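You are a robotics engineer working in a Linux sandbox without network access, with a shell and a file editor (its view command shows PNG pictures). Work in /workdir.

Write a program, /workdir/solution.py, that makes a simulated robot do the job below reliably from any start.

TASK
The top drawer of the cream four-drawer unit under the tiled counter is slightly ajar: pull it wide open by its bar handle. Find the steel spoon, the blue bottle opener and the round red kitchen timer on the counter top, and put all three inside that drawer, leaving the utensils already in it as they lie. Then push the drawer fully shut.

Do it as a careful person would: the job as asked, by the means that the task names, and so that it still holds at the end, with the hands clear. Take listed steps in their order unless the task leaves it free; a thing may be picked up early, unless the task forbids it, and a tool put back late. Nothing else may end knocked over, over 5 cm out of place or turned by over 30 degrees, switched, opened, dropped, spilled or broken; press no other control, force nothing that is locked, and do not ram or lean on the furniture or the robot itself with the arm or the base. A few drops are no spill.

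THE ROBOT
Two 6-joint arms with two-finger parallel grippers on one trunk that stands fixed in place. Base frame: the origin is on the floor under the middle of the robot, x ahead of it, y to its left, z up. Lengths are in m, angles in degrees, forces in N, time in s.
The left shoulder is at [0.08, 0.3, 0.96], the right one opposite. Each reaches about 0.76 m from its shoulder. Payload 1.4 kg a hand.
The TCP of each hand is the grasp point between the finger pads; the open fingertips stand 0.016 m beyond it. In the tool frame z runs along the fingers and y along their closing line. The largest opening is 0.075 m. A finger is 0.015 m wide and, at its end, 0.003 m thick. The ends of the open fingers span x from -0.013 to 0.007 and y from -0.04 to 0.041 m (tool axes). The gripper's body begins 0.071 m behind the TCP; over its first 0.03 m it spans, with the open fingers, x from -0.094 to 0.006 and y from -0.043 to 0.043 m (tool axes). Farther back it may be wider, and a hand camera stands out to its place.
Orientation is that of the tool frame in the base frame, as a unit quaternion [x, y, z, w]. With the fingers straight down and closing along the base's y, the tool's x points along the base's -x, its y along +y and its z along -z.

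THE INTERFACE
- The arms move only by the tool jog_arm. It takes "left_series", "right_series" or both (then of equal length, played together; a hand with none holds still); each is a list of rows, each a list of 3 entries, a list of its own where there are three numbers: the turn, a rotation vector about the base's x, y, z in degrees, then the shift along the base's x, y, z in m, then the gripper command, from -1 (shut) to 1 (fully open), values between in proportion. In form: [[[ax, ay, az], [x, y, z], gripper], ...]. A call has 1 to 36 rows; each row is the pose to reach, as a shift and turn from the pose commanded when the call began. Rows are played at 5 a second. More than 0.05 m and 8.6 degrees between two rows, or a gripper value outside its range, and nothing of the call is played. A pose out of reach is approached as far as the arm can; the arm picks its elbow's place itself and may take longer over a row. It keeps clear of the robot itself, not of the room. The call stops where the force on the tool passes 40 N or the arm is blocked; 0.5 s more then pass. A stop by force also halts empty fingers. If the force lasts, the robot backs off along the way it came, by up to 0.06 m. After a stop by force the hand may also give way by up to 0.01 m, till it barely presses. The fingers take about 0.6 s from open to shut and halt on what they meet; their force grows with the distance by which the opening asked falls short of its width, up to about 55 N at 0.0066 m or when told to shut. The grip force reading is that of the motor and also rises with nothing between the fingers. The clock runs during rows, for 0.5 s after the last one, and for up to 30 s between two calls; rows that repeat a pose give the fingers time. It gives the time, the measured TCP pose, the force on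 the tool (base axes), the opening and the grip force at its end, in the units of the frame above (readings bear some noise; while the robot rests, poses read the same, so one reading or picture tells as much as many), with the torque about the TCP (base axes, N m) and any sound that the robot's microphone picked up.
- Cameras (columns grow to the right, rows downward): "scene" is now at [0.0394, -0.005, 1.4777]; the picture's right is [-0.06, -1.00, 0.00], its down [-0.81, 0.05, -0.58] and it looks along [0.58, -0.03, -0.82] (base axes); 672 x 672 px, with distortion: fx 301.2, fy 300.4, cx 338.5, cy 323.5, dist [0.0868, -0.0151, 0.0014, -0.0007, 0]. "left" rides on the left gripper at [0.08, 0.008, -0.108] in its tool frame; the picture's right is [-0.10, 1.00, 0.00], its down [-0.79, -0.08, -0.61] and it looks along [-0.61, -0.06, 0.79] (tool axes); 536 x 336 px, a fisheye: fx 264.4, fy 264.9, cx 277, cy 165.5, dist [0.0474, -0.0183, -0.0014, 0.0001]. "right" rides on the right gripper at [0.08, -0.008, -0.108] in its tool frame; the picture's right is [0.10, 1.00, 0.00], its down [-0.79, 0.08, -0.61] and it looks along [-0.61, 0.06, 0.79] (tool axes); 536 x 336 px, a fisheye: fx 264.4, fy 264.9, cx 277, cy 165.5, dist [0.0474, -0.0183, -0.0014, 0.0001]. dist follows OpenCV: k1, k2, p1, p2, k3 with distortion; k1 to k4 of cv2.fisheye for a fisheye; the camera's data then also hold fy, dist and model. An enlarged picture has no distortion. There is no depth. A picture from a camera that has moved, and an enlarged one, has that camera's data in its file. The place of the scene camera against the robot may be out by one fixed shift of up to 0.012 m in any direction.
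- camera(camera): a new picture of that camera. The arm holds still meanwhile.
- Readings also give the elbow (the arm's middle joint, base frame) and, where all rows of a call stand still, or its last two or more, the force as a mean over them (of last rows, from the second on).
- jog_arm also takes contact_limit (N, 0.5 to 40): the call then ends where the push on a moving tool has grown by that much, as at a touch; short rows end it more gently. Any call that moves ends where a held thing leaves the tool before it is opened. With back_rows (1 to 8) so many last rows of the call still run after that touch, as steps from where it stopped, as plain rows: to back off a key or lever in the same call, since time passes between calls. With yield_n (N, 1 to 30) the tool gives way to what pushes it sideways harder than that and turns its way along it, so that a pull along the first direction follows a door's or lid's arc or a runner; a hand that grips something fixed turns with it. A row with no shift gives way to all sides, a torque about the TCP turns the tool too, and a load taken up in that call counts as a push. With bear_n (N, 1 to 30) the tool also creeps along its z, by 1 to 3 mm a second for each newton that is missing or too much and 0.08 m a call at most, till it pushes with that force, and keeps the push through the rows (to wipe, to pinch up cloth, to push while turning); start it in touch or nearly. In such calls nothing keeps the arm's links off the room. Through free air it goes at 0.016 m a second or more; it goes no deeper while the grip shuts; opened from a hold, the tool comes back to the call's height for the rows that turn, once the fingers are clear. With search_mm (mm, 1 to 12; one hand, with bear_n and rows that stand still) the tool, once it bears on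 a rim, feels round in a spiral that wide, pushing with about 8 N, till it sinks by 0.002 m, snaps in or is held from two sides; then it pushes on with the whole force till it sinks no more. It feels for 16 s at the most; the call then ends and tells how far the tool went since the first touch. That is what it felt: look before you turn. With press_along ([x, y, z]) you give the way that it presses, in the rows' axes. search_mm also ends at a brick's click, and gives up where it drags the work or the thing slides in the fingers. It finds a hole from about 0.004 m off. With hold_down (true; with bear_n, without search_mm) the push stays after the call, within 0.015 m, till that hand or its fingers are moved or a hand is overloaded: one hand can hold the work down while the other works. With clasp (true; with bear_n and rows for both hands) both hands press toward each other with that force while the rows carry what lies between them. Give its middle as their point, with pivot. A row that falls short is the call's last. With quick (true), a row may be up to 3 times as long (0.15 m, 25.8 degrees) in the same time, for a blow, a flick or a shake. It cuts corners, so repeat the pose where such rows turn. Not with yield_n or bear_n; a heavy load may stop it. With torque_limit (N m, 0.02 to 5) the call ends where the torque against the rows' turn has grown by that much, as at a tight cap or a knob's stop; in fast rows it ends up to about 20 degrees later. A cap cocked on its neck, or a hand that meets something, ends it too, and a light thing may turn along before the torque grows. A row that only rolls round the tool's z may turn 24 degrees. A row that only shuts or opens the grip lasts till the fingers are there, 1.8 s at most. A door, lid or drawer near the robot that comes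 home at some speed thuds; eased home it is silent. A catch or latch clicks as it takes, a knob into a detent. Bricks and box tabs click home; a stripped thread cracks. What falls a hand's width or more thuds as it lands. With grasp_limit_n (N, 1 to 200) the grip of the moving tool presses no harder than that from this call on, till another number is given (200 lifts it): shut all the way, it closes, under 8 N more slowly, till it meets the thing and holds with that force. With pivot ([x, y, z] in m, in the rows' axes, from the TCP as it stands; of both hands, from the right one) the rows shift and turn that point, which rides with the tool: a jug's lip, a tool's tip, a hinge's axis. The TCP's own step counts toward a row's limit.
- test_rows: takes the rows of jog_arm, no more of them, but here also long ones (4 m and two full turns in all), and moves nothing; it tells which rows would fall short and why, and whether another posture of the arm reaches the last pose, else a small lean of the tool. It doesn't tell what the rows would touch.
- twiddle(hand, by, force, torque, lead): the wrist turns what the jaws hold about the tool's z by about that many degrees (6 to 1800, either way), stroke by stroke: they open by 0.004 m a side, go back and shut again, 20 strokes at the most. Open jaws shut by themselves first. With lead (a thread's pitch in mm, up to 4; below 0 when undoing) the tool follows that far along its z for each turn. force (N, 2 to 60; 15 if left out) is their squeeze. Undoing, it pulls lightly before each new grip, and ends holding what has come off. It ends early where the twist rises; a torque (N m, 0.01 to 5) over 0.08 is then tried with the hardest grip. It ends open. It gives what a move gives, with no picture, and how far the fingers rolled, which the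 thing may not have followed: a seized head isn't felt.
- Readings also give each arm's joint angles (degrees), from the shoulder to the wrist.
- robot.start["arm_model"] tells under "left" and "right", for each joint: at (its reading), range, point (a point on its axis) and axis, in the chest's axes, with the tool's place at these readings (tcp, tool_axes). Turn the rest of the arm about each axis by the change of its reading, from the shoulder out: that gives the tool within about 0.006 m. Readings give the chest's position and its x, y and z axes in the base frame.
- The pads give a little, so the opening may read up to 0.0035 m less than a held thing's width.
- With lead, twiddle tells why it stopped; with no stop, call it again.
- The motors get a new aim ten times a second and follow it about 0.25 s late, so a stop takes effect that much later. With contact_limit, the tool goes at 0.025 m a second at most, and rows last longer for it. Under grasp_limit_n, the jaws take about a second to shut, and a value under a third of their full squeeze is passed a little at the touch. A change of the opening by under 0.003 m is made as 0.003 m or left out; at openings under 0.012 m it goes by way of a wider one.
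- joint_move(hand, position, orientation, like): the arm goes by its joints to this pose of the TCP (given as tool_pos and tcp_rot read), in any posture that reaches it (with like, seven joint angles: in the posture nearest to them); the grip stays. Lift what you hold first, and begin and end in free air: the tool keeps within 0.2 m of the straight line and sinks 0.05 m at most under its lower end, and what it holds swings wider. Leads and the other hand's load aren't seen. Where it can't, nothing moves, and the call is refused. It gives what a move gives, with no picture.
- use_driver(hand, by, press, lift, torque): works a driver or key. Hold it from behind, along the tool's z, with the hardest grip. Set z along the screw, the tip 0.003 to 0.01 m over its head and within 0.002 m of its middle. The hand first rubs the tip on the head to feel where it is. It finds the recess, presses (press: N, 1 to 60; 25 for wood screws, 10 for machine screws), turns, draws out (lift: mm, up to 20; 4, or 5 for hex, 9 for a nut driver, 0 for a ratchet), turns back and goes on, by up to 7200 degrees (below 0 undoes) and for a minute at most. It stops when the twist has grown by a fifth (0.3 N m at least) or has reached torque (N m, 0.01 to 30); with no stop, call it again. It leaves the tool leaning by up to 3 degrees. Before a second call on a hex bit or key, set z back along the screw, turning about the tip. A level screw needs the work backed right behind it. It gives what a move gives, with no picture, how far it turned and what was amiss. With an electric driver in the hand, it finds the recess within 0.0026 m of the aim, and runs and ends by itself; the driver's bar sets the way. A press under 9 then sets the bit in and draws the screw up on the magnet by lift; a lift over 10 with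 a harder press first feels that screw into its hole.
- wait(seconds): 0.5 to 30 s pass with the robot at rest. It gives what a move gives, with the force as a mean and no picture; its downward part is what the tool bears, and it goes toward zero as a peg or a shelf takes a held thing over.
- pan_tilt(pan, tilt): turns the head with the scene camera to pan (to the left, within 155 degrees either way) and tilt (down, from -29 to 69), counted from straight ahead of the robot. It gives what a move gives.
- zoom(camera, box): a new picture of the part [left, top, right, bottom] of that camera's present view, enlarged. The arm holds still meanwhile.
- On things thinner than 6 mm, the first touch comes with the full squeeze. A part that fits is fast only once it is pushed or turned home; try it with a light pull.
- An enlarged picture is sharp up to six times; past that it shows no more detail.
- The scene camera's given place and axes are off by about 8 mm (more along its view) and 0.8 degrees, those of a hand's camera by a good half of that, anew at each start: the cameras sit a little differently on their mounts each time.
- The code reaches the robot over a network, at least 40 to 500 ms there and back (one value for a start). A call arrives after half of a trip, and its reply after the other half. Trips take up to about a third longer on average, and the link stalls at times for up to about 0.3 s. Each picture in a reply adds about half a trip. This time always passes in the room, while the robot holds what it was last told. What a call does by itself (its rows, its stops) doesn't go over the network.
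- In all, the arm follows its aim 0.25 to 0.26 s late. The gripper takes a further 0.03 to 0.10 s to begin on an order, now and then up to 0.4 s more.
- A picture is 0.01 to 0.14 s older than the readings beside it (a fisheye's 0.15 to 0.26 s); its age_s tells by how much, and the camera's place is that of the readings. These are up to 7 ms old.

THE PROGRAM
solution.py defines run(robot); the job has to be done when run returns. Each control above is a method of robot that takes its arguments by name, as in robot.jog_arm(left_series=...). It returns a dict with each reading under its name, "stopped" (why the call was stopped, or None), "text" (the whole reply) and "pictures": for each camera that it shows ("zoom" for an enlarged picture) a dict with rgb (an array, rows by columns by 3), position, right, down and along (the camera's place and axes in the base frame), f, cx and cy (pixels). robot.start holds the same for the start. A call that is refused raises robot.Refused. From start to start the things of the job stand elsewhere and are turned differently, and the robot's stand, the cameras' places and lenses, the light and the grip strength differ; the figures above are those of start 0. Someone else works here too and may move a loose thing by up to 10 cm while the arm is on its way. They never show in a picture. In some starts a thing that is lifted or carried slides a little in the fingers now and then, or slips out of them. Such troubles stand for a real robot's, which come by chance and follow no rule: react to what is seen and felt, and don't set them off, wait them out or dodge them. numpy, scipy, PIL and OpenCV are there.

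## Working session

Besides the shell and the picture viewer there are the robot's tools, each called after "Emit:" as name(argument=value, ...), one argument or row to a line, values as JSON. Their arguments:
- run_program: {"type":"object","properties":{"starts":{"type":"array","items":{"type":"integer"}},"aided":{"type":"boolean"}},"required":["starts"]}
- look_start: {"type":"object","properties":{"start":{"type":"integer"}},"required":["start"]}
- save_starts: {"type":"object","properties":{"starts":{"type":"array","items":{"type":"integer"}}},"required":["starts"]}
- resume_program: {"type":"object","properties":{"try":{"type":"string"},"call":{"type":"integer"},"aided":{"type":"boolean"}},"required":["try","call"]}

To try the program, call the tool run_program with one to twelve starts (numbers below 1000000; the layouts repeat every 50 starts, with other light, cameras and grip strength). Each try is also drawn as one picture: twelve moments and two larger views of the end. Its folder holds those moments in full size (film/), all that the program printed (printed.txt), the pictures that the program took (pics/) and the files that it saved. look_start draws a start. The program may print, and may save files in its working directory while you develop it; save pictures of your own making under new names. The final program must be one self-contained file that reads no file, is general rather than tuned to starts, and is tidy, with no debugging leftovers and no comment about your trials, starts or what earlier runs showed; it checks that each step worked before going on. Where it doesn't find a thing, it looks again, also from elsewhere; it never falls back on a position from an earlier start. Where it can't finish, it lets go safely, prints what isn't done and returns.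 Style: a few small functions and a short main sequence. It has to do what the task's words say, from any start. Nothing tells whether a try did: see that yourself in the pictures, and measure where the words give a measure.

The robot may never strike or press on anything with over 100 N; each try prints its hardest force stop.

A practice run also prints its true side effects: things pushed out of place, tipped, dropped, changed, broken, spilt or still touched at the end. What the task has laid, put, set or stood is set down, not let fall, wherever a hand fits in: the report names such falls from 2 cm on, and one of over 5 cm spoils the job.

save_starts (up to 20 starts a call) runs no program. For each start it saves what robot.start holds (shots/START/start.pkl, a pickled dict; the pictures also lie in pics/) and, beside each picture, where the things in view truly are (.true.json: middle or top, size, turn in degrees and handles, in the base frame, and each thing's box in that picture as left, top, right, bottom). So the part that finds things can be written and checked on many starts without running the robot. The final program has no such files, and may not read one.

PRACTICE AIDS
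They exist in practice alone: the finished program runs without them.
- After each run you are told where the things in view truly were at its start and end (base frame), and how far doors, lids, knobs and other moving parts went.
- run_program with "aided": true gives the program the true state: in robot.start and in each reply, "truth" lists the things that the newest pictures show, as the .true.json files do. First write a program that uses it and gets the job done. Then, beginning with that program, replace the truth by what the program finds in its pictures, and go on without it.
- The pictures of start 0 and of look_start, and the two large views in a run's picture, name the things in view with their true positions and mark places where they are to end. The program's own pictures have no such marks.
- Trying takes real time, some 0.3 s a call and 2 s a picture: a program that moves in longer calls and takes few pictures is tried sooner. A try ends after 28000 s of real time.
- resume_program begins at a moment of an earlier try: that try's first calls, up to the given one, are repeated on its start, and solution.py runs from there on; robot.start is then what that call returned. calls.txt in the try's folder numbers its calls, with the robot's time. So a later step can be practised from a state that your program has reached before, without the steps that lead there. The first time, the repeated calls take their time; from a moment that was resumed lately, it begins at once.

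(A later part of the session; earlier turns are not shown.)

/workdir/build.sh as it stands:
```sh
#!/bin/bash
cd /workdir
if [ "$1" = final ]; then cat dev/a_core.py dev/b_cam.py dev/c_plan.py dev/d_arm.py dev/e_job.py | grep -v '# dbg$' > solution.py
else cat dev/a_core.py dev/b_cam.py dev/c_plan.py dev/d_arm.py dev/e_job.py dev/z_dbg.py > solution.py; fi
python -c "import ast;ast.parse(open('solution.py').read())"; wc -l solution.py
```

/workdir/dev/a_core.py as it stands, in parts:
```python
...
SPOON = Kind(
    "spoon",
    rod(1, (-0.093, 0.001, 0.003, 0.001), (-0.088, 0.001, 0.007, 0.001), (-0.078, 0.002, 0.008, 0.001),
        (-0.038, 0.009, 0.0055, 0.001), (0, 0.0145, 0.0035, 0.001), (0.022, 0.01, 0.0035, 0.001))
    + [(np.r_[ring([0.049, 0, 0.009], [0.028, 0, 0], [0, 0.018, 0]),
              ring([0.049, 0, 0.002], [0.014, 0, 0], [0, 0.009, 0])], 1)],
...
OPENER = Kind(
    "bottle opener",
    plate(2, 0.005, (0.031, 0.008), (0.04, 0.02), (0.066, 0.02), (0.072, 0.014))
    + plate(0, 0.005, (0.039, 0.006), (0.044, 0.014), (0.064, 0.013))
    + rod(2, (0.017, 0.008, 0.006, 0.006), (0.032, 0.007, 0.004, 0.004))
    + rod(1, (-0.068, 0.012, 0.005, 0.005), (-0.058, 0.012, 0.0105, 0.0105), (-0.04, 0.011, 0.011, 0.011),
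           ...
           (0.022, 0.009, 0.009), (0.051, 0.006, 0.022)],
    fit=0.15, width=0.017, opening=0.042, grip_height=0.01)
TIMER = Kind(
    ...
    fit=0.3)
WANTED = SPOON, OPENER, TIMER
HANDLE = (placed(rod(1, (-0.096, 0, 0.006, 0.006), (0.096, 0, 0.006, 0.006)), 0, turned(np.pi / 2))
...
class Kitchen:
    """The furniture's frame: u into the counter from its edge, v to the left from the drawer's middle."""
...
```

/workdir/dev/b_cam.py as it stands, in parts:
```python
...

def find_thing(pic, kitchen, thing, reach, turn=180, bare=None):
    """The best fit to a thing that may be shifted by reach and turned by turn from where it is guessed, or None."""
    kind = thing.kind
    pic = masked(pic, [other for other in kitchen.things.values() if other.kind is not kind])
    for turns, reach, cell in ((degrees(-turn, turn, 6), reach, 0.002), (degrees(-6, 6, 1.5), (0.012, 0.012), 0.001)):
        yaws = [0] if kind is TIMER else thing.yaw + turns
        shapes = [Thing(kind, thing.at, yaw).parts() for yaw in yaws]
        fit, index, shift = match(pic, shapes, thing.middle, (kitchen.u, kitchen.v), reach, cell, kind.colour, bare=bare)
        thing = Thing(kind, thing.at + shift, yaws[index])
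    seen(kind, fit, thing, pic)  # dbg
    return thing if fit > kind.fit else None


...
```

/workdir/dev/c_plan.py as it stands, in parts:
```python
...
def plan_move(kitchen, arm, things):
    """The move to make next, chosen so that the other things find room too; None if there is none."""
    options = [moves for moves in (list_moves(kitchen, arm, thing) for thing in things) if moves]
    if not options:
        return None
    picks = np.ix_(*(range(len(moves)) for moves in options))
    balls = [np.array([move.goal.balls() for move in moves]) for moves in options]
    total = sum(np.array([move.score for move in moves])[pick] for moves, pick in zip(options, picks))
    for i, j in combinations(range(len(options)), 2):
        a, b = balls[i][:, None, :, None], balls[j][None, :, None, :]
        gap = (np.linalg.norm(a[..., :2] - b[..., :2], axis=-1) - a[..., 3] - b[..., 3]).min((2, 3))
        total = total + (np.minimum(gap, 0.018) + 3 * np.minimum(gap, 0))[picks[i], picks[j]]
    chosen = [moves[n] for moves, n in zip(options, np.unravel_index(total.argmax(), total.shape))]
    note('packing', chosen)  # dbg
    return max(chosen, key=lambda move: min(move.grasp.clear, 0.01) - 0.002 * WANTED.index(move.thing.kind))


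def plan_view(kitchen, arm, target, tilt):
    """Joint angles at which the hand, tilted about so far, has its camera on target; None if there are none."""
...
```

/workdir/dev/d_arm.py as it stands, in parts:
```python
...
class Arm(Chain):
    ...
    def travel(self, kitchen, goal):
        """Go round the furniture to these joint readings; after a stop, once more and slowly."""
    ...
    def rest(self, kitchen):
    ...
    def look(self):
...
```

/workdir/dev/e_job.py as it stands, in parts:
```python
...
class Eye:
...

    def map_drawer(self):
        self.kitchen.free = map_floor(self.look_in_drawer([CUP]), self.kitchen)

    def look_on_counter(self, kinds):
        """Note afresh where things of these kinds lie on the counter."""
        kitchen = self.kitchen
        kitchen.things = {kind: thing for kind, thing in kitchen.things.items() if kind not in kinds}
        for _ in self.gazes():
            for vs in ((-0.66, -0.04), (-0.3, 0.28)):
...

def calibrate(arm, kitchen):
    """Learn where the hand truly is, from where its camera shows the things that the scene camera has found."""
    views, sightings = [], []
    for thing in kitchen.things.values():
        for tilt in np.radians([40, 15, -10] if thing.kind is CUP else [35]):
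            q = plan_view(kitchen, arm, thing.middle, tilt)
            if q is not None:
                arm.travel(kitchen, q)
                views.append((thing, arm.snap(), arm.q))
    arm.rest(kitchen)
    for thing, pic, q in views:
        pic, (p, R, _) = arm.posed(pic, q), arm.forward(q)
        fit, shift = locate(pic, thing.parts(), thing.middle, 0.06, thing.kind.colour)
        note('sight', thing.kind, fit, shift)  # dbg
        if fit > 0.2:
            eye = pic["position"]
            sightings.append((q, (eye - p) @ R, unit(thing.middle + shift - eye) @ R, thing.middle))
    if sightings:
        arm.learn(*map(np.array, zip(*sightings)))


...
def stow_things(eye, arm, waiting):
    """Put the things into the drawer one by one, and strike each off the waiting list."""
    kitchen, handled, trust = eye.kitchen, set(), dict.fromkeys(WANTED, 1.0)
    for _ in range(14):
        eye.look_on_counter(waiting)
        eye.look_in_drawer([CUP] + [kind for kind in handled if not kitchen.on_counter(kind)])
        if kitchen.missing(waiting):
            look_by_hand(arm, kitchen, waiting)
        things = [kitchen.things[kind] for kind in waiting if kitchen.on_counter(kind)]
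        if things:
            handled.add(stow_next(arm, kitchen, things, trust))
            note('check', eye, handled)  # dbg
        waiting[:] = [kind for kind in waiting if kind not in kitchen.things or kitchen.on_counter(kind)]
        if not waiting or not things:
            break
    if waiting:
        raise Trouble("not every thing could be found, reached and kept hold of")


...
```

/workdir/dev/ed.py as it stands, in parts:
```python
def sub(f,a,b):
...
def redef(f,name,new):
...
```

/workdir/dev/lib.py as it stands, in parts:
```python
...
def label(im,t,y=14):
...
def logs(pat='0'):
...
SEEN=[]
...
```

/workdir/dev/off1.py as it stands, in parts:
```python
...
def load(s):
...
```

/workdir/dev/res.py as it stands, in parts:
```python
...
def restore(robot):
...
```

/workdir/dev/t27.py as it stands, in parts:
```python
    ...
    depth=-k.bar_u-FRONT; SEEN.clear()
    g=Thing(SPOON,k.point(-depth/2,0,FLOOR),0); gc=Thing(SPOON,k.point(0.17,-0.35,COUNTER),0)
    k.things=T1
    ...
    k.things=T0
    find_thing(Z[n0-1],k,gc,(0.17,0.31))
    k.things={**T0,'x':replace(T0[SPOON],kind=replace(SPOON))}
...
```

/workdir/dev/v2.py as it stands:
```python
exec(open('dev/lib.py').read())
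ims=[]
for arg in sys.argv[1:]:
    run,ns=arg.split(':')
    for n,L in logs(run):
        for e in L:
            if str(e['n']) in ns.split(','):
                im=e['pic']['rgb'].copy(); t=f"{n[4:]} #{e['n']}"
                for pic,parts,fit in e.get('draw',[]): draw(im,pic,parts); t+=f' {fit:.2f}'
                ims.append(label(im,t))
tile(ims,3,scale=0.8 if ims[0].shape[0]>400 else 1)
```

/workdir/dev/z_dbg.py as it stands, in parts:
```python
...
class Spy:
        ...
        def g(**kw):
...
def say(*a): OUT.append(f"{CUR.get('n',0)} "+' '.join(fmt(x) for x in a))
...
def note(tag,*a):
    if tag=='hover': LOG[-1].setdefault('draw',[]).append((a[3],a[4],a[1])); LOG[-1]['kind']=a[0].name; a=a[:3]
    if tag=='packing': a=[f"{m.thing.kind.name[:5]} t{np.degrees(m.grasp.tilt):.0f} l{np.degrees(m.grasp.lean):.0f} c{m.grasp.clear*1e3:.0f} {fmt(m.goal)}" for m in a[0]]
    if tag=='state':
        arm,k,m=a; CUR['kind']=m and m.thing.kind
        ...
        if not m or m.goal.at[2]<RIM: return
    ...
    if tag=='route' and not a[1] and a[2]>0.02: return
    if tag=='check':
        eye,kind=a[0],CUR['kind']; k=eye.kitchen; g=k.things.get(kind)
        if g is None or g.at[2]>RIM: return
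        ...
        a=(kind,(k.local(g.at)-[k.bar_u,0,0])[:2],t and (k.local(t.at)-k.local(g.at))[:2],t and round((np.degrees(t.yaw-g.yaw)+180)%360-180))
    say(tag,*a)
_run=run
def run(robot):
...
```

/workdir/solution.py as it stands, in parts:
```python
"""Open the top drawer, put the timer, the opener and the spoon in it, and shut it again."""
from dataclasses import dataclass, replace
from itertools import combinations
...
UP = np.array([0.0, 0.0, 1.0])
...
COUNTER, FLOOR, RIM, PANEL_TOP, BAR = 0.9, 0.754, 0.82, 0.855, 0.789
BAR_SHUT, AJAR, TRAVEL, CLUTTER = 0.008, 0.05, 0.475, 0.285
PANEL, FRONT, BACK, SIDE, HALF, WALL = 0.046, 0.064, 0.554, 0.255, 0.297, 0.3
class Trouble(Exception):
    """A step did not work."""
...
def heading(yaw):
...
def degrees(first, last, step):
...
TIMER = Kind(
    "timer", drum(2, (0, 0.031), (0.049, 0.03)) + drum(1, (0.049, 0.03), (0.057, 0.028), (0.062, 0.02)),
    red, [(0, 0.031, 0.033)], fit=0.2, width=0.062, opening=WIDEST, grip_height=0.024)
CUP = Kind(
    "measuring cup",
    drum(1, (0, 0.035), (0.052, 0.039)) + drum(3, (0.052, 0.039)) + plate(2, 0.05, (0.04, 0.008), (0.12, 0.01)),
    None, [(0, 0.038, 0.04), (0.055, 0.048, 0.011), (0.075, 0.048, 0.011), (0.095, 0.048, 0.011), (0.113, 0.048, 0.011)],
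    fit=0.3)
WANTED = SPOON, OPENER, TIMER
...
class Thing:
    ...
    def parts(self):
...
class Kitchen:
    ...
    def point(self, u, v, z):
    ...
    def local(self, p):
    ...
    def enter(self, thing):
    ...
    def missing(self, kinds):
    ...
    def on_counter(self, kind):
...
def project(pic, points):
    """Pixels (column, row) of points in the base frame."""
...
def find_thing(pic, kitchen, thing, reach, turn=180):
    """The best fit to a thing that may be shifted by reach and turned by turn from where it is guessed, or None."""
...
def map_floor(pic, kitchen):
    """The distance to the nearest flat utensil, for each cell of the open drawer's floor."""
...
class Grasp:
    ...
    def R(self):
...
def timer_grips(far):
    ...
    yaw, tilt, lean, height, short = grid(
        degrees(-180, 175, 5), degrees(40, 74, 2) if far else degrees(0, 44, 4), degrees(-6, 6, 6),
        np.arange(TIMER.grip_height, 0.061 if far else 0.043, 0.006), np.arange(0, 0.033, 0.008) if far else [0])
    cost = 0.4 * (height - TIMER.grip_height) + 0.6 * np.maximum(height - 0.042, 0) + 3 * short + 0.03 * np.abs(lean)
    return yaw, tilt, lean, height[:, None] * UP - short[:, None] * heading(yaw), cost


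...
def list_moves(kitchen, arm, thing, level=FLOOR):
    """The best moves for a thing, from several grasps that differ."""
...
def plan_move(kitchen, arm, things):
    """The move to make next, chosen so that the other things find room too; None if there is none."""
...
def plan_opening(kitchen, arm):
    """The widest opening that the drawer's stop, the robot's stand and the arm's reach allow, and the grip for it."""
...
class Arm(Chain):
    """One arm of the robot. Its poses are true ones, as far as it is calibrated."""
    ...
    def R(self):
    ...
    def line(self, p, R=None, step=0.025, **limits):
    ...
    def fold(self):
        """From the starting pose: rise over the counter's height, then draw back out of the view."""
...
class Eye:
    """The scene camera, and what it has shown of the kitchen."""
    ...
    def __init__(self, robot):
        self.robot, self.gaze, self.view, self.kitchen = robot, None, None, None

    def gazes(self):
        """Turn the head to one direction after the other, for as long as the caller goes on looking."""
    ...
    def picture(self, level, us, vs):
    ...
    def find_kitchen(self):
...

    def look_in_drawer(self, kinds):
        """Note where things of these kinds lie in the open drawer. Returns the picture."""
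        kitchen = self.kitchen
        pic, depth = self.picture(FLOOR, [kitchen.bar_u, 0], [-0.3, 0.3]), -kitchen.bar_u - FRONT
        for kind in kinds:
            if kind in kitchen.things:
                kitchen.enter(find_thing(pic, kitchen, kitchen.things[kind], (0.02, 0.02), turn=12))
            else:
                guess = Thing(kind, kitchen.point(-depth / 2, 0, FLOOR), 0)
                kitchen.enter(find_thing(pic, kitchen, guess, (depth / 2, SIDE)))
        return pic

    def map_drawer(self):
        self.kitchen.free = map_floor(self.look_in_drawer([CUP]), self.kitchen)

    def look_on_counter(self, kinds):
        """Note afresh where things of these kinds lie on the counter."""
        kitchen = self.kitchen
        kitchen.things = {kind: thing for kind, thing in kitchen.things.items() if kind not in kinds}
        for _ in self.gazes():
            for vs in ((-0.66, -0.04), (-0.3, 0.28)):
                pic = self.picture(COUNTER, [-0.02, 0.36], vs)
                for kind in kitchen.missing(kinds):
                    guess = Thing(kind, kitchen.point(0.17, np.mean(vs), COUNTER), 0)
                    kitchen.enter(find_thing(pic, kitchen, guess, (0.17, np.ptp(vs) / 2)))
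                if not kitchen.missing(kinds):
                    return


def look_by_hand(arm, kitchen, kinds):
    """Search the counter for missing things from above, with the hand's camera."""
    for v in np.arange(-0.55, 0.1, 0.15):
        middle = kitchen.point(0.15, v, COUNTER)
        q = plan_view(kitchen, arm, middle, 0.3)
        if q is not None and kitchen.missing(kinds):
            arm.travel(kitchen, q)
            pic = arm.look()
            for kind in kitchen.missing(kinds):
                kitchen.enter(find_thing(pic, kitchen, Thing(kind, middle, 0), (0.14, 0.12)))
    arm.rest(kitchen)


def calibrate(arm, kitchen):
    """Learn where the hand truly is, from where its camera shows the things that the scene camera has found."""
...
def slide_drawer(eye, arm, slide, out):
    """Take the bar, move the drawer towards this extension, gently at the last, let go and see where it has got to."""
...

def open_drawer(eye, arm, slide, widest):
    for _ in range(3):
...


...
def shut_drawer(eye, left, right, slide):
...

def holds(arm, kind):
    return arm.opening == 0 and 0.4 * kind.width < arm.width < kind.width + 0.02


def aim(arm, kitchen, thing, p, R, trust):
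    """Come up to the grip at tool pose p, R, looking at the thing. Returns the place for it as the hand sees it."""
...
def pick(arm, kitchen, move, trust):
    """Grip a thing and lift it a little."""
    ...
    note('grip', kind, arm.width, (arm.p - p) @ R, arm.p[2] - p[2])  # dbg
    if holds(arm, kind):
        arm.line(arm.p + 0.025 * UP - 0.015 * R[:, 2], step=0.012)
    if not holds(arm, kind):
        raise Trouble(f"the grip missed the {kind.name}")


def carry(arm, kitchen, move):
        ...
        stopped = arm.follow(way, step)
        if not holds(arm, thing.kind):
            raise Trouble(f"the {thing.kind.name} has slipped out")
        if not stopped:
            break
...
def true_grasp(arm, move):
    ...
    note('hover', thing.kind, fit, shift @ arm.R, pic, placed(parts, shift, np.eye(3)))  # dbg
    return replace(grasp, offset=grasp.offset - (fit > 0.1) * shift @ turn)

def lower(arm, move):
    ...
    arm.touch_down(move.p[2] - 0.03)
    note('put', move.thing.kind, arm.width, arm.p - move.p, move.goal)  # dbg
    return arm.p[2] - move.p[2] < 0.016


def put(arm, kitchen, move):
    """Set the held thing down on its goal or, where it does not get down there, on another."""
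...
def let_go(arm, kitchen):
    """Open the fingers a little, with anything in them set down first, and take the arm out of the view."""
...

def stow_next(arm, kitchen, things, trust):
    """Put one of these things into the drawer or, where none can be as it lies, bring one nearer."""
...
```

```bash
cd /workdir && cat > /tmp/e4.py <<'EOF'
exec(open('dev/ed.py').read())
redef(B,'masked','''
def masked(pic, things, shadows=False):
    """The picture with a mask over these things and, if asked, over large dark shapes such as the robot's own hand."""
    light = pic["rgb"].max(-1)
    labels, _ = ndimage.label(ndimage.binary_opening(light < 0.3 * np.percentile(light, 90), iterations=2))
    mask = np.uint8(shadows & (labels > 0) & (np.bincount(labels.ravel())[labels] > 3000))
    for thing in things:
        for points, _ in thing.parts():
            cv2.fillConvexPoly(mask, cv2.convexHull(np.int32(project(pic, points))), 1)
    return {**pic, "mask": cv2.dilate(mask, cv2.getStructuringElement(cv2.MORPH_ELLIPSE, (15, 15)))}
'''.replace('shadows','dark_shapes'))
sub(B,"if other.kind is not kind])\n    for turns","if other.kind is not kind], thing.at[2] > RIM)\n    for turns")
# --- deeper timer grip
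sub(C,'''np.arange(0, 0.033, 0.008) if far else [0])
    cost = 0.4 * (height - TIMER.grip_height) + 0.6 * np.maximum(height - 0.042, 0) + 3 * short + 0.03 * np.abs(lean)
    return yaw, tilt, lean, height[:, None] * UP - short[:, None] * heading(yaw), cost''',
'''np.arange(0, 0.041, 0.008) if far else [0])
    cost = 0.4 * (height - TIMER.grip_height) + 0.6 * np.maximum(height - 0.042, 0) + 3 * short + 0.03 * np.abs(lean)
    beyond = 0.009 * np.sin(tilt) - short  # a tilted hand reaches past the middle, to have it well within the pads
    return yaw, tilt, lean, height[:, None] * UP + beyond[:, None] * heading(yaw), cost''')
sub(E,'''    return replace(grasp, offset=grasp.offset - (fit > 0.1) * shift @ turn)''',
'''    slid = shift * (1 - 0.007 / max(np.linalg.norm(shift), 0.007))  # less what the camera may be out by
    return replace(grasp, offset=grasp.offset - (fit > 0.1) * slid @ turn)''')
sub(E,'''        self.robot, self.gaze, self.view, self.kitchen = robot, None, None, None
''','''        self.robot, self.gaze, self.view, self.kitchen = robot, None, None, None
        self.bare_drawer = self.bare_counter = None  # pictures of what is there besides the wanted things
''')
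s=open(E).read(); i=s.index('    def look_in_drawer('); j=s.index('def look_by_hand(')
open(E,'w').write(s[:i]+'''    def look_in_drawer(self, kinds):
        """Note where things of these kinds lie in the open drawer. Returns the picture."""
        kitchen = self.kitchen
        pic, depth = self.picture(FLOOR, [kitchen.bar_u, 0], [-0.3, 0.3]), -kitchen.bar_u - FRONT
        for kind in kinds:
            bare = None if kind is CUP else self.bare_drawer
            if kind in kitchen.things:
                kitchen.enter(find_thing(pic, kitchen, kitchen.things[kind], (0.02, 0.02), bare, turn=12))
            else:
                guess = Thing(kind, kitchen.point(-depth / 2, 0, FLOOR), 0)
                kitchen.enter(find_thing(pic, kitchen, guess, (depth / 2, SIDE), bare))
        return pic

    def look_on_counter(self, kinds):
        """Note afresh where things of these kinds lie on the counter."""
        kitchen = self.kitchen
        kitchen.things = {kind: thing for kind, thing in kitchen.things.items() if kind not in kinds}
        depth = CLUTTER + (0.06 if self.bare_counter else 0)
        for _ in self.gazes():
            for vs in ((-0.66, -0.04), (-0.3, 0.28)):
                pic = self.picture(COUNTER, [-0.02, 0.36], vs)
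                for kind in reversed(kitchen.missing(kinds)):
                    guess = Thing(kind, kitchen.point(depth / 2, np.mean(vs), COUNTER), 0)
                    kitchen.enter(find_thing(pic, kitchen, guess, (depth / 2, np.ptp(vs) / 2), self.bare_counter))
                if not kitchen.missing(kinds):
                    return

    def survey(self):
        """Map the open drawer and the counter, so that what lies there now is never taken for a wanted thing."""
        kitchen = self.kitchen
        self.bare_drawer = self.look_in_drawer([CUP])
        kitchen.free = map_floor(self.bare_drawer, kitchen)
        self.look_on_counter(WANTED)
        self.bare_counter = masked(self.picture(COUNTER, [-0.08, 0.42], [-0.72, 0.3]), kitchen.things.values())

    def confirms(self, kind):
        """Whether a thing that was let go in the drawer shows there or, being hidden, is gone from the counter."""
        kitchen, goal = self.kitchen, self.kitchen.things[kind]
        self.look_in_drawer([kind])
        if kitchen.things[kind] is goal:
            self.look_on_counter([kind])
            kitchen.things.setdefault(kind, goal)
        return not kitchen.on_counter(kind)


'''+s[j:])
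sub(B,"def find_thing(pic, kitchen, thing, reach, turn=180, bare=None):","def find_thing(pic, kitchen, thing, reach, bare=None, turn=180):")
s=open(E).read(); i=s.index('def stow_next(')
open(E,'w').write(s[:i]+'''def choose_move(kitchen, arm, things):
    """A move into the drawer for one of these things, else one that brings a thing nearer, else None."""
    move = plan_move(kitchen, arm, things)
    for thing in sorted(things, key=lambda thing: np.linalg.norm(thing.at - arm.mount)):
        if not move and kitchen.on_counter(thing.kind):
            move = next(iter(list_moves(kitchen, arm, thing, COUNTER)), None)
    note('state', arm, kitchen, move)  # dbg
    return move


def make_move(arm, kitchen, move, trust):
    """Pick a thing up, set it down and clear the view. Returns whether it was set down in the drawer."""
    try:
        pick(arm, kitchen, move, trust)
        put(arm, kitchen, move)
        stowed = not kitchen.on_counter(move.thing.kind)
    except Trouble as trouble:
        print(f"Looking again, as {trouble}.")
        stowed = False
    let_go(arm, kitchen)
    return stowed


def stow_things(eye, arm, todo):
    """Put the things into the drawer one by one. One that falls in is picked up again and set down."""
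    kitchen, waiting, tries = eye.kitchen, list(WANTED), dict.fromkeys(WANTED, 0)
    while waiting:
        eye.look_on_counter(waiting)
        eye.look_in_drawer([CUP] + [kind for kind in reversed(WANTED) if tries[kind] and not kitchen.on_counter(kind)])
        if kitchen.missing(waiting):
            look_by_hand(arm, kitchen, waiting, eye.bare_counter)
        move = choose_move(kitchen, arm, [kitchen.things[kind] for kind in waiting
                                          if kind in kitchen.things and tries[kind] < 7])
        if not move:
            return
        kind = move.thing.kind
        if make_move(arm, kitchen, move, 0.75 ** tries[kind]) and eye.confirms(kind):
            note('check', eye, move)  # dbg
            waiting.remove(kind)
            todo.remove(f"set the {kind.name} down in the drawer")
        tries[kind] += 1


def withdraw(arms, kitchen):
    """Let go of whatever the hands still hold, and take them out of the way as far as that goes."""
    for arm in arms:
        if kitchen and np.abs(arm.q - arm.folded).max() > 0.2:
            with suppress(Trouble, arm.robot.Refused):
                let_go(arm, kitchen)


def run(robot):
    eye, left, right = Eye(robot), Arm(robot, "left"), Arm(robot, "right")
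    todo = ["open the drawer", *(f"set the {kind.name} down in the drawer" for kind in WANTED), "shut the drawer"]
    try:
        left.fold()
        right.fold()
        kitchen = eye.find_kitchen()
        eye.look_on_counter(WANTED)
        slide = open_drawer(eye, left)
        todo.remove("open the drawer")
        eye.survey()
        calibrate(right, kitchen)
        stow_things(eye, right, todo)
        shut_drawer(eye, left, right, slide)
        todo.remove("shut the drawer")
    except (Trouble, robot.Refused) as trouble:
        print(f"Giving up, as {trouble}.")
        withdraw((left, right), eye.kitchen)
    if todo:
        print(f"Not done: {'; '.join(todo)}.")
''')
redef(E,'open_drawer','''
def open_drawer(eye, arm):
    """Pull the drawer wide open. Returns the grip that was used."""
    widest, slide = plan_opening(eye.kitchen, arm)
    for _ in range(3):
        slide_drawer(eye, arm, slide, widest)
        if eye.kitchen.out > widest - 0.05:
            return slide
    raise Trouble("the drawer did not come wide open")
''')
sub(E,"def look_by_hand(arm, kitchen, kinds):","def look_by_hand(arm, kitchen, kinds, bare):")
sub(E,"Thing(kind, middle, 0), (0.14, 0.12)))","Thing(kind, middle, 0), (0.14, 0.12), bare))")
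sub(A,"from dataclasses import","from contextlib import suppress\nfrom dataclasses import")
sub(E,'''    note('put', move.thing.kind, arm.width, arm.p - move.p, move.goal)  # dbg
''','''    note('put', move.thing.kind, arm.width, arm.p - move.p, move.goal)  # dbg
    check_hold(arm, move.thing.kind)
''')
sub(E,'''        if not holds(arm, thing.kind):
            raise Trouble(f"the {thing.kind.name} has slipped out")
''','''        check_hold(arm, thing.kind)
''')
sub(E,'''def aim(arm,''','''def check_hold(arm, kind):
    if not holds(arm, kind):
        raise Trouble(f"the {kind.name} is not in the fingers")


def aim(arm,''')
sub(E,'''    if holds(arm, kind):
        arm.line(arm.p + 0.025 * UP - 0.015 * R[:, 2], step=0.012)
    if not holds(arm, kind):
        raise Trouble(f"the grip missed the {kind.name}")
''','''    check_hold(arm, kind)
    arm.line(arm.p + 0.025 * UP - 0.015 * R[:, 2], step=0.012)
    check_hold(arm, kind)
''')
s=open(E).read(); i=s.index('def holds('); j=s.index('def aim(')
open(E,'w').write(s[:i]+'''def check_hold(arm, kind):
    if not 0.4 * kind.width < arm.width < kind.width + 0.02:
        raise Trouble(f"the {kind.name} is not in the fingers")


'''+s[j:])
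Z='dev/z_dbg.py'
s=open(Z).read(); i=s.index("        eye,kind=a[0],CUR['kind']"); j=s.index("    say(tag,*a)\n_run")
open(Z,'w').write(s[:i]+'''        k=a[0].kitchen; g=CUR['goal']; t=k.things[g.kind]
        a=(g.kind,(k.local(g.at)-[k.bar_u,0,0])[:2],(k.local(t.at)-k.local(g.at))[:2],round((np.degrees(t.yaw-g.yaw)+180)%360-180))
    if tag=='put': CUR['goal']=a[3]
'''+s[j:])
EOF
python /tmp/e4.py; ./build.sh; grep -n "holds(" solution.py; sed -i 's/gc=Thing(SPOON,k.point(0.17,-0.35,COUNTER),0)/gc=Thing(SPOON,k.point(0.1425,-0.35,COUNTER),0)/; s/(0.17,0.31))/(0.1425,0.31))/' dev/t27.py; python dev/t27.py | cut -c1-12,64-200
```

```text
1347 solution.py
032_start68 -up 0.80 0.23 0.59 0.32 [-0.  0.  0.] [ 0.24 -0.59  0.9 ] map 8785 8785
032_start69 -up 0.65 0.25 0.69 0.34 [-0.  0.  0.] [ 0.24 -0.58  0.9 ] map 8972 8963
032_start71 -up 0.62 0.29 0.67 0.43 [1. 7. 0.] [-0.01 -0.12  0.9 ] map 8923 8923
032_start72 -up 0.68 0.28 0.60 0.37 [-1. -1.  0.] [ 0.29 -0.37  0.9 ] map 8261 8251
032_start73 -up 0.56 0.25 0.66 0.37 [ 0. -0.  0.] [ 0.28 -0.37  0.9 ] map 9086 9073
032_start74 -up 0.50 0.26 0.64 0.35 [ 4. -2.  0.] [ 0.28 -0.35  0.9 ] map 8893 8889
032_start75 -up 0.59 0.24 0.57 0.36 [ 2. -1.  0.] [ 0.29 -0.37  0.9 ] map 8477 8464
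032_start76 -up 0.46 0.25 0.69 0.39 [-8. -1.  0.] [ 0.29 -0.36  0.9 ] map 9675 9657
032_start77 -up 0.66 0.26 0.66 0.37 [ 0. -0.  0.] [ 0.28 -0.33  0.9 ] map 9740 9740
033_start70 -up 0.61 0.33 0.70 0.66 [-0.  0.  0.] [ 0.09 -0.48  0.9 ] map 6020 6020
033_start78 -up 0.78 0.28 0.58 0.36 [-0.  0.  0.] [ 0.   -0.26  0.9 ] map 8895 8895
033_start79 -up 0.43 0.26 0.70 0.37 [1. 1. 0.] [ 0.28 -0.35  0.9 ] map 9004 9004
033_start80 -up 0.66 0.27 0.70 0.36 [-0.  0.  0.] [ 0.23 -0.6   0.9 ] map 9380 9361
033_start81 -up 0.73 0.25 0.53 0.36 [-2.  0.  0.] [ 0.28 -0.34  0.9 ] map 10400 10400
033_start82 -up 0.38 0.32 0.56 0.33 [-0. -0.  0.] [ 0.29 -0.38  0.9 ] map 9151 9147
033_start83 -up 0.60 0.25 0.65 0.41 [-1. -0.  0.] [ 0.28 -0.26  0.9 ] map 9114 9114
033_start84 -up 0.59 0.25 0.74 0.35 [1. 0. 0.] [ 0.27 -0.34  0.9 ] map 9680 9680
033_start85 -up 0.76 0.28 0.63 0.38 [-0.  0.  0.] [ 0.27 -0.35  0.9 ] map 8685 8685
033_start86 -up 0.64 0.26 0.63 0.37 [1. 1. 0.] [ 0.28 -0.33  0.9 ] map 8573 8573
```

```bash
cd /workdir && cat > /tmp/e5.py <<'EOF'
exec(open('dev/ed.py').read())
sub(A,"WANTED = SPOON, OPENER, TIMER","WANTED = TIMER, OPENER, SPOON")
sub(A,"fit=0.15, width=0.017","fit=0.11, width=0.017")
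sub(C,"- 0.002 * WANTED.index(move.thing.kind)","+ 0.002 * WANTED.index(move.thing.kind)")
sub(B,"return thing if fit > kind.fit else None","return thing if fit > kind.fit * (1 if bare else 1.2) else None")
sub(E,"reversed(kitchen.missing(kinds))","kitchen.missing(kinds)")
s=open(E).read(); i=s.index('    def survey('); j=s.index('    def confirms(')
open(E,'w').write(s[:i]+'''    def map_drawer(self):
        self.bare_drawer = self.look_in_drawer([CUP])
        self.kitchen.free = map_floor(self.bare_drawer, self.kitchen)

    def map_counter(self):
        self.bare_counter = masked(self.picture(COUNTER, [-0.08, 0.42], [-0.72, 0.3]), self.kitchen.things.values())

'''+s[j:])
sub(E,'''def calibrate(arm, kitchen):''','''def find_things(eye, arm, waiting, handled):
    """Look for things on the counter, in the drawer if they have been handled, and last with the hand's camera."""
    kitchen = eye.kitchen
    eye.look_on_counter(waiting)
    eye.look_in_drawer([CUP] + [kind for kind in handled if not kitchen.on_counter(kind)])
    if kitchen.missing(waiting):
        look_by_hand(arm, kitchen, waiting, eye.bare_counter)
    if not eye.bare_counter:
        eye.map_counter()


def calibrate(arm, kitchen):''')
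sub(E,'''        eye.look_on_counter(waiting)
        eye.look_in_drawer([CUP] + [kind for kind in reversed(WANTED) if tries[kind] and not kitchen.on_counter(kind)])
        if kitchen.missing(waiting):
            look_by_hand(arm, kitchen, waiting, eye.bare_counter)
''','''        find_things(eye, arm, waiting, [kind for kind in WANTED if tries[kind]])
''')
sub(E,'''        eye.look_on_counter(WANTED)
        slide = open_drawer(eye, left)
        todo.remove("open the drawer")
        eye.survey()
''','''        slide = open_drawer(eye, left)
        todo.remove("open the drawer")
        eye.map_drawer()
        eye.look_on_counter(WANTED)
''')
EOF
python /tmp/e5.py; cat > dev/exp14.py <<'EOF'
def _run(robot):
    eye,kitchen,left,right=restore(robot)
    old=dict(kitchen.things)
    eye.map_counter()
    for bare in (None,eye.bare_counter):
        for kind in WANTED: kitchen.things.pop(kind,None)
        look_by_hand(right,kitchen,WANTED,bare)
        for kind in WANTED:
            t=kitchen.things.get(kind); print(kind.name,t and ((t.at-old[kind].at)*1e3).round(),t and round(np.degrees(t.yaw-old[kind].yaw))%360)
EOF
python dev/res.py 033_start81 43 dev/exp14.py
```

```text
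1354 solution.py
```

Emit:
resume_program(
  try="runs/033_start81",
  call=43,
)

```text
start 81: the program ran to its end; ended at 95 s after 17 calls; force stops 0; side effects: none; picture: runs/035_start81/film.png
truly, at the start (base frame, m): top drawer middle [0.86, -0.097, 0.772], slid to 0.05 (shut 0.0, open 0.475); bottle opener middle [0.569, -0.289, 0.912], turned 152.0 degrees; steel spoon middle [0.54, -0.379, 0.908], turned -48.0 degrees; kitchen timer middle [0.609, -0.118, 0.917], turned -149.0 degrees; dial middle [0.609, -0.118, 0.948], turned to 0.0 degrees (shut 0.0, open 355.0); hand towel middle [0.52, 0.588, 1.116], its own corners [[0.406, 0.678, 0.989], [0.609, 0.481, 0.992], [0.626, 0.504, 0.995], [0.43, 0.696, 0.999]], 7% lying open; left cupboard door middle [0.38, -0.367, 0.506], turned to 0.0 degrees (shut 0.0, open 108.0); blender lid middle [0.499, -0.64, 0.922], turned -135.0 degrees
truly, at the end (base frame, m): top drawer middle [0.56, 0.204, 0.772], slid to 0.475 (shut 0.0, open 0.475); bottle opener middle [0.569, -0.289, 0.912], turned 152.0 degrees; top drawer inside top [0.607, 0.157, 0.754], turned -135.0 degrees; steel spoon middle [0.54, -0.379, 0.908], turned -48.0 degrees; kitchen timer middle [0.609, -0.118, 0.917], turned -149.0 degrees; measuring cup middle [0.472, 0.065, 0.78], turned -45.0 degrees; hand towel middle [0.52, 0.588, 1.116], its own corners [[0.406, 0.678, 0.989], [0.609, 0.481, 0.992], [0.626, 0.504, 0.995], [0.43, 0.696, 0.999]], 7% lying open; blender lid middle [0.499, -0.64, 0.922], turned -135.0 degrees
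truly, parts that move: top drawer slides from 0 (shut) to 475 (open) mm: 50 at the start, 50 to 475 on the way, 475 at the end; dial turns from 0 (shut) to 355 (open) degrees: 0 at the start, 0 to 0 on the way, 0 at the end; left cupboard door turns from 0 (shut) to 108 (open) degrees: 0 at the start, 0 to 0 on the way, 0 at the end; second drawer slides from 0 (shut) to 475 (open) mm: 0 at the start, 0 to 0 on the way, 0 at the end; third drawer slides from 0 (shut) to 475 (open) mm: 0 at the start, 0 to 0 on the way, 0 at the end
timer None None
bottle opener [-11.   2.   0.] 6
spoon [-1.  4.  0.] 6
timer None None
bottle opener [-8.  4.  0.] 3
spoon [-255.  -35.    0.] 20
```

```bash
cd /workdir && cat runs/035_start81/notes.txt
```

```text
6 hand right 0.195 [4,1,-8]
6 seen timer 0 ([437,-443,900] y0)
6 seen bottl 0 ([331,-416,900] y138)
6 seen spoon 0.484 ([555,-377,900] y318)
9 hand right 0.293 [4,1,-8]
9 seen timer 0 ([700,-358,900] y0)
9 seen bottl 0.348 ([575,-285,900] y158)
13 hand right 0.191 [4,1,-8]
13 seen timer 0 ([437,-443,900] y0)
13 seen bottl 0 ([304,-401,900] y144)
13 seen spoon 0.376 ([301,-415,900] y332)
16 hand right 0.290 [4,1,-8]
16 seen timer 0 ([573,-208,900] y0)
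16 seen bottl 0.365 ([577,-283,900] y154)
```

```bash
cd /workdir && cat > /tmp/e6.py <<'EOF'
exec(open('dev/ed.py').read())
redef(E,'look_by_hand','''
def look_by_hand(arm, kitchen, kinds):
    """Search the counter for missing things from above, with the hand's camera."""
    for v in np.arange(-0.5, 0.1, 0.13):
        q = plan_view(kitchen, arm, kitchen.point(0.08, v, COUNTER), np.radians(40))
        if q is not None and kitchen.missing(kinds):
            arm.travel(kitchen, q)
            pic = arm.look()
            for kind in kitchen.missing(kinds):
                kitchen.enter(find_thing(pic, kitchen, Thing(kind, kitchen.point(0.15, v, COUNTER), 0), (0.12, 0.16)))
    arm.rest(kitchen)
''')
sub(E,"look_by_hand(arm, kitchen, waiting, eye.bare_counter)","look_by_hand(arm, kitchen, waiting)")
EOF
python /tmp/e6.py; cat > dev/exp14.py <<'EOF'
def _run(robot):
    eye,kitchen,left,right=restore(robot)
    old=dict(kitchen.things)
    for kind in WANTED: kitchen.things.pop(kind,None)
    look_by_hand(right,kitchen,WANTED)
    for kind in WANTED:
        t=kitchen.things.get(kind); print(kind.name,t and ((t.at-old[kind].at)*1e3).round(),t and round(np.degrees(t.yaw-old[kind].yaw))%360)
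EOF
python dev/res.py 033_start81 107 dev/exp14.py
```

```text
1353 solution.py
```

Emit:
resume_program(
  try="runs/033_start81",
  call=107,
)

```text
start 81: the program ran to its end; ended at 205 s after 18 calls; force stops 0; side effects: none; picture: runs/036_start81/film.png
truly, at the start (base frame, m): top drawer middle [0.86, -0.097, 0.772], slid to 0.05 (shut 0.0, open 0.475); bottle opener middle [0.569, -0.289, 0.912], turned 152.0 degrees; steel spoon middle [0.54, -0.379, 0.908], turned -48.0 degrees; kitchen timer middle [0.609, -0.118, 0.917], turned -149.0 degrees; dial middle [0.609, -0.118, 0.948], turned to 0.0 degrees (shut 0.0, open 355.0); hand towel middle [0.52, 0.588, 1.116], its own corners [[0.406, 0.678, 0.989], [0.609, 0.481, 0.992], [0.626, 0.504, 0.995], [0.43, 0.696, 0.999]], 7% lying open; left cupboard door middle [0.38, -0.367, 0.506], turned to 0.0 degrees (shut 0.0, open 108.0); blender lid middle [0.499, -0.64, 0.922], turned -135.0 degrees
truly, at the end (base frame, m): top drawer middle [0.56, 0.204, 0.772], slid to 0.475 (shut 0.0, open 0.475); bottle opener middle [0.404, 0.268, 0.765], turned -137.0 degrees; top drawer inside top [0.607, 0.157, 0.754], turned -135.0 degrees; steel spoon middle [0.512, -0.01, 0.762], turned -25.0 degrees; kitchen timer middle [0.609, -0.118, 0.917], turned -149.0 degrees; measuring cup middle [0.475, 0.069, 0.78], turned -39.0 degrees; hand towel middle [0.52, 0.588, 1.116], its own corners [[0.406, 0.678, 0.989], [0.609, 0.481, 0.992], [0.626, 0.504, 0.995], [0.43, 0.696, 0.999]], 7% lying open; blender lid middle [0.499, -0.64, 0.922], turned -135.0 degrees
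truly, parts that move: top drawer slides from 0 (shut) to 475 (open) mm: 50 at the start, 50 to 475 on the way, 475 at the end; dial turns from 0 (shut) to 355 (open) degrees: 0 at the start, 0 to 0 on the way, 0 at the end; left cupboard door turns from 0 (shut) to 108 (open) degrees: 0 at the start, 0 to 0 on the way, 0 at the end; second drawer slides from 0 (shut) to 475 (open) mm: 0 at the start, 0 to 0 on the way, 0 at the end
timer None None
bottle opener None None
spoon None None
```

```bash
cd /workdir && cat runs/036_start81/notes.txt; python dev/v2.py 036:$(seq -s, 1 30)
```

```text
5 hand right 0.274 [4,1,-7]
5 seen timer 0.000 ([495,-569,900] y0)
5 seen bottl 0 ([473,-408,900] y174)
5 seen spoon 0.403 ([314,-380,900] y340)
8 hand right 0.244 [3,1,-8]
8 seen timer 0 ([583,-159,900] y0)
8 seen bottl 0 ([565,-316,900] y174)
8 seen spoon 0.293 ([736,-314,900] y183)
11 hand right 0.279 [3,1,-8]
11 seen timer 0.058 ([630,-104,900] y0)
11 seen bottl 0 ([657,-224,900] y174)
11 seen spoon 0.325 ([711,-110,900] y180)
14 hand right 0.255 [3,1,-8]
14 seen timer 0.112 ([616,-112,900] y0)
14 seen bottl 0 ([748,-132,900] y174)
14 seen spoon 0.352 ([545,-156,900] y24)
17 hand right 0.331 [3,1,-8]
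17 seen timer 0.001 ([730,25,900] y0)
17 seen bottl 0 ([840,-40,900] y174)
17 seen spoon 0.383 ([874,-22,900] y318)
```

View /workdir/pics/mont.png

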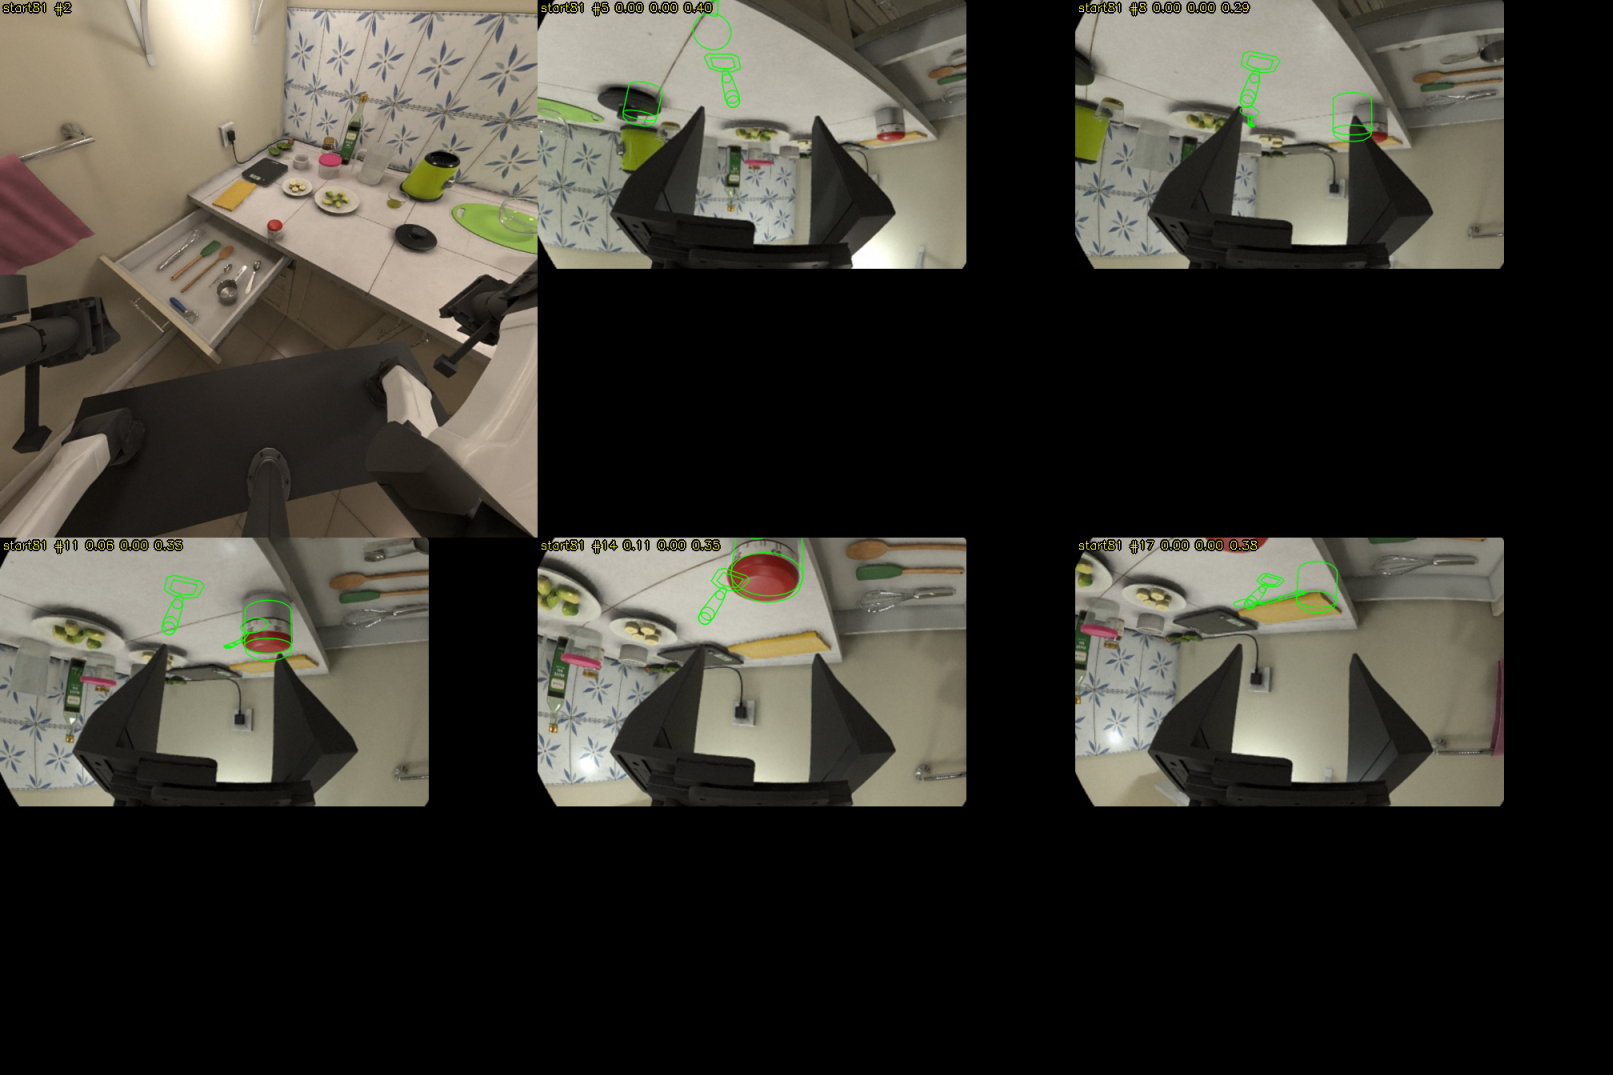

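```bash
cd /workdir && cat > /tmp/e7.py <<'EOF'
exec(open('dev/ed.py').read())
sub(B,'''    for turns, reach, cell in ((degrees(-turn, turn, 6), reach, 0.002), (degrees(-6, 6, 1.5), (0.012, 0.012), 0.001)):
''','''    for turns, reach, cell in ((degrees(-turn, turn, 6), reach, 0.002), (degrees(-6, 6, 6), np.divide(reach, 4), 0.002),
                               (degrees(-6, 6, 1.5), (0.01, 0.01), 0.001)):
''')
EOF
python /tmp/e7.py; cat > dev/t29.py <<'EOF'
exec(open('dev/lib.py').read())
s=pickle.load(open('runs/033_start81/state107.pkl','rb')); k=Kitchen(*s['k'][:3]); print([t for t in s['things'] if t[0]=='timer'])
for name,L in logs('036'):
    for e,v in zip([e for e in L if e['tag']=='right'],np.arange(-0.5,0.1,0.13)):
        pic=e['draw'][0][0]; SEEN.clear()
        for kind in WANTED: find_thing(pic,k,Thing(kind,k.point(0.15,v,COUNTER),0),(0.12,0.16))
        print([(n,round(f,2),t.at.round(3)) for n,f,t in SEEN])
EOF
python dev/t29.py; cat > dev/cup.py <<'EOF'
import sys,glob,re,numpy as np
for f in sorted(sum([glob.glob(f'runs/{p}*/notes.txt') for p in sys.argv[1:]],[])):
    r=[np.array(list(map(int,re.findall(r'\[(-?\d+),(-?\d+),\d+\] y(\d+)',l)[0]))) for l in open(f) if 'seen measu' in l]
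    if r: d=np.array(r)-r[0]; d[:,2]=(d[:,2]+180)%360-180; print(f.split('/')[1][4:],' '.join(f'{np.hypot(*x[:2]):.0f}/{x[2]}' for x in d[1:]),end='; ')
EOF
python dev/cup.py 022 032 033
```

```text
[('timer', array([ 0.61907199, -0.1099551 ,  0.9       ]), 0)]
[('timer', 0.0, array([ 0.519, -0.508,  0.9  ])), ('bottle opener', 0, array([ 0.473, -0.408,  0.9  ])), ('spoon', 0.45, array([ 0.303, -0.371,  0.9  ]))]
[('timer', 0.13, array([ 0.601, -0.116,  0.9  ])), ('bottle opener', 0, array([ 0.565, -0.316,  0.9  ])), ('spoon', 0.29, array([ 0.734, -0.314,  0.9  ]))]
[('timer', 0.46, array([ 0.609, -0.116,  0.9  ])), ('bottle opener', 0, array([ 0.657, -0.224,  0.9  ])), ('spoon', 0.33, array([ 0.71 , -0.111,  0.9  ]))]
[('timer', 0.47, array([ 0.618, -0.114,  0.9  ])), ('bottle opener', 0, array([ 0.748, -0.132,  0.9  ])), ('spoon', 0.35, array([ 0.545, -0.156,  0.9  ]))]
[('timer', 0.0, array([0.727, 0.023, 0.9  ])), ('bottle opener', 0, array([ 0.84, -0.04,  0.9 ])), ('spoon', 0.38, array([ 0.874, -0.022,  0.9  ]))]
start59 0/0 0/0 0/0; start61 0/0 0/0 0/0; start62 1/0 1/0 1/0; start63 0/0 1/0 1/0; start64 1/0 0/0 0/0; start65 0/0 0/0 1/0; start66 0/0 0/0 0/0; start67 0/0 0/0 0/0 0/0 0/0; start68 0/0 0/0 0/0; start69 0/0 0/0 0/0; start71 1/0 1/0 1/0; start72 0/0 0/0 0/0; start73 1/1 0/0 1/1 0/0; start74 0/0 0/0 0/0 0/0; start75 0/0 0/0 0/0; start76 0/0 0/0 0/0 0/0; start77 0/0 0/0 0/0; start70 0/0 0/0 0/0 0/0 0/0; start78 0/0 0/0 1/1 0/0; start79 0/0 0/0 0/0; start80 1/0 0/0 0/0; start81 0/0 1/4 1/4 5/4; start82 0/0 0/0 0/0 0/0 0/0 0/0 0/0; start83 0/0 0/0 0/0; start84 0/0 0/0 0/0 0/0; start85 0/0 0/0 0/0 0/0; start86 0/0 0/0 0/0; 
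```

```bash
cd /workdir && cat > /tmp/e8.py <<'EOF'
exec(open('dev/ed.py').read())
sub(B,'''    for thing in things:
        for points, _ in thing.parts():
            cv2.fillConvexPoly(mask''','''    mask[[0, -1]] = mask[:, [0, -1]] = 1
    for thing in things:
        for points, _ in thing.parts():
            cv2.fillConvexPoly(mask''')
sub(B,'''"""The picture with a mask over these things and, if asked, over large dark shapes such as the robot's own hand."""''','''"""The picture with a mask over its border, these things and, if asked, large dark shapes such as a hand."""''')
EOF
python /tmp/e8.py; python dev/t29.py | cut -c1-200; ./build.sh
```

```text
[('timer', array([ 0.61907199, -0.1099551 ,  0.9       ]), 0)]
[('timer', 0.0, array([ 0.519, -0.508,  0.9  ])), ('bottle opener', 0, array([ 0.473, -0.408,  0.9  ])), ('spoon', 0.35, array([ 0.473, -0.519,  0.9  ]))]
[('timer', 0.13, array([ 0.601, -0.116,  0.9  ])), ('bottle opener', 0, array([ 0.565, -0.316,  0.9  ])), ('spoon', 0.29, array([ 0.734, -0.314,  0.9  ]))]
[('timer', 0.46, array([ 0.609, -0.116,  0.9  ])), ('bottle opener', 0, array([ 0.657, -0.224,  0.9  ])), ('spoon', 0.33, array([ 0.71 , -0.111,  0.9  ]))]
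[('timer', 0.45, array([ 0.618, -0.114,  0.9  ])), ('bottle opener', 0, array([ 0.748, -0.132,  0.9  ])), ('spoon', 0.28, array([ 0.826, -0.007,  0.9  ]))]
[('timer', 0.0, array([0.727, 0.023, 0.9  ])), ('bottle opener', 0, array([ 0.84, -0.04,  0.9 ])), ('spoon', 0.38, array([ 0.874, -0.022,  0.9  ]))]
1355 solution.py
```

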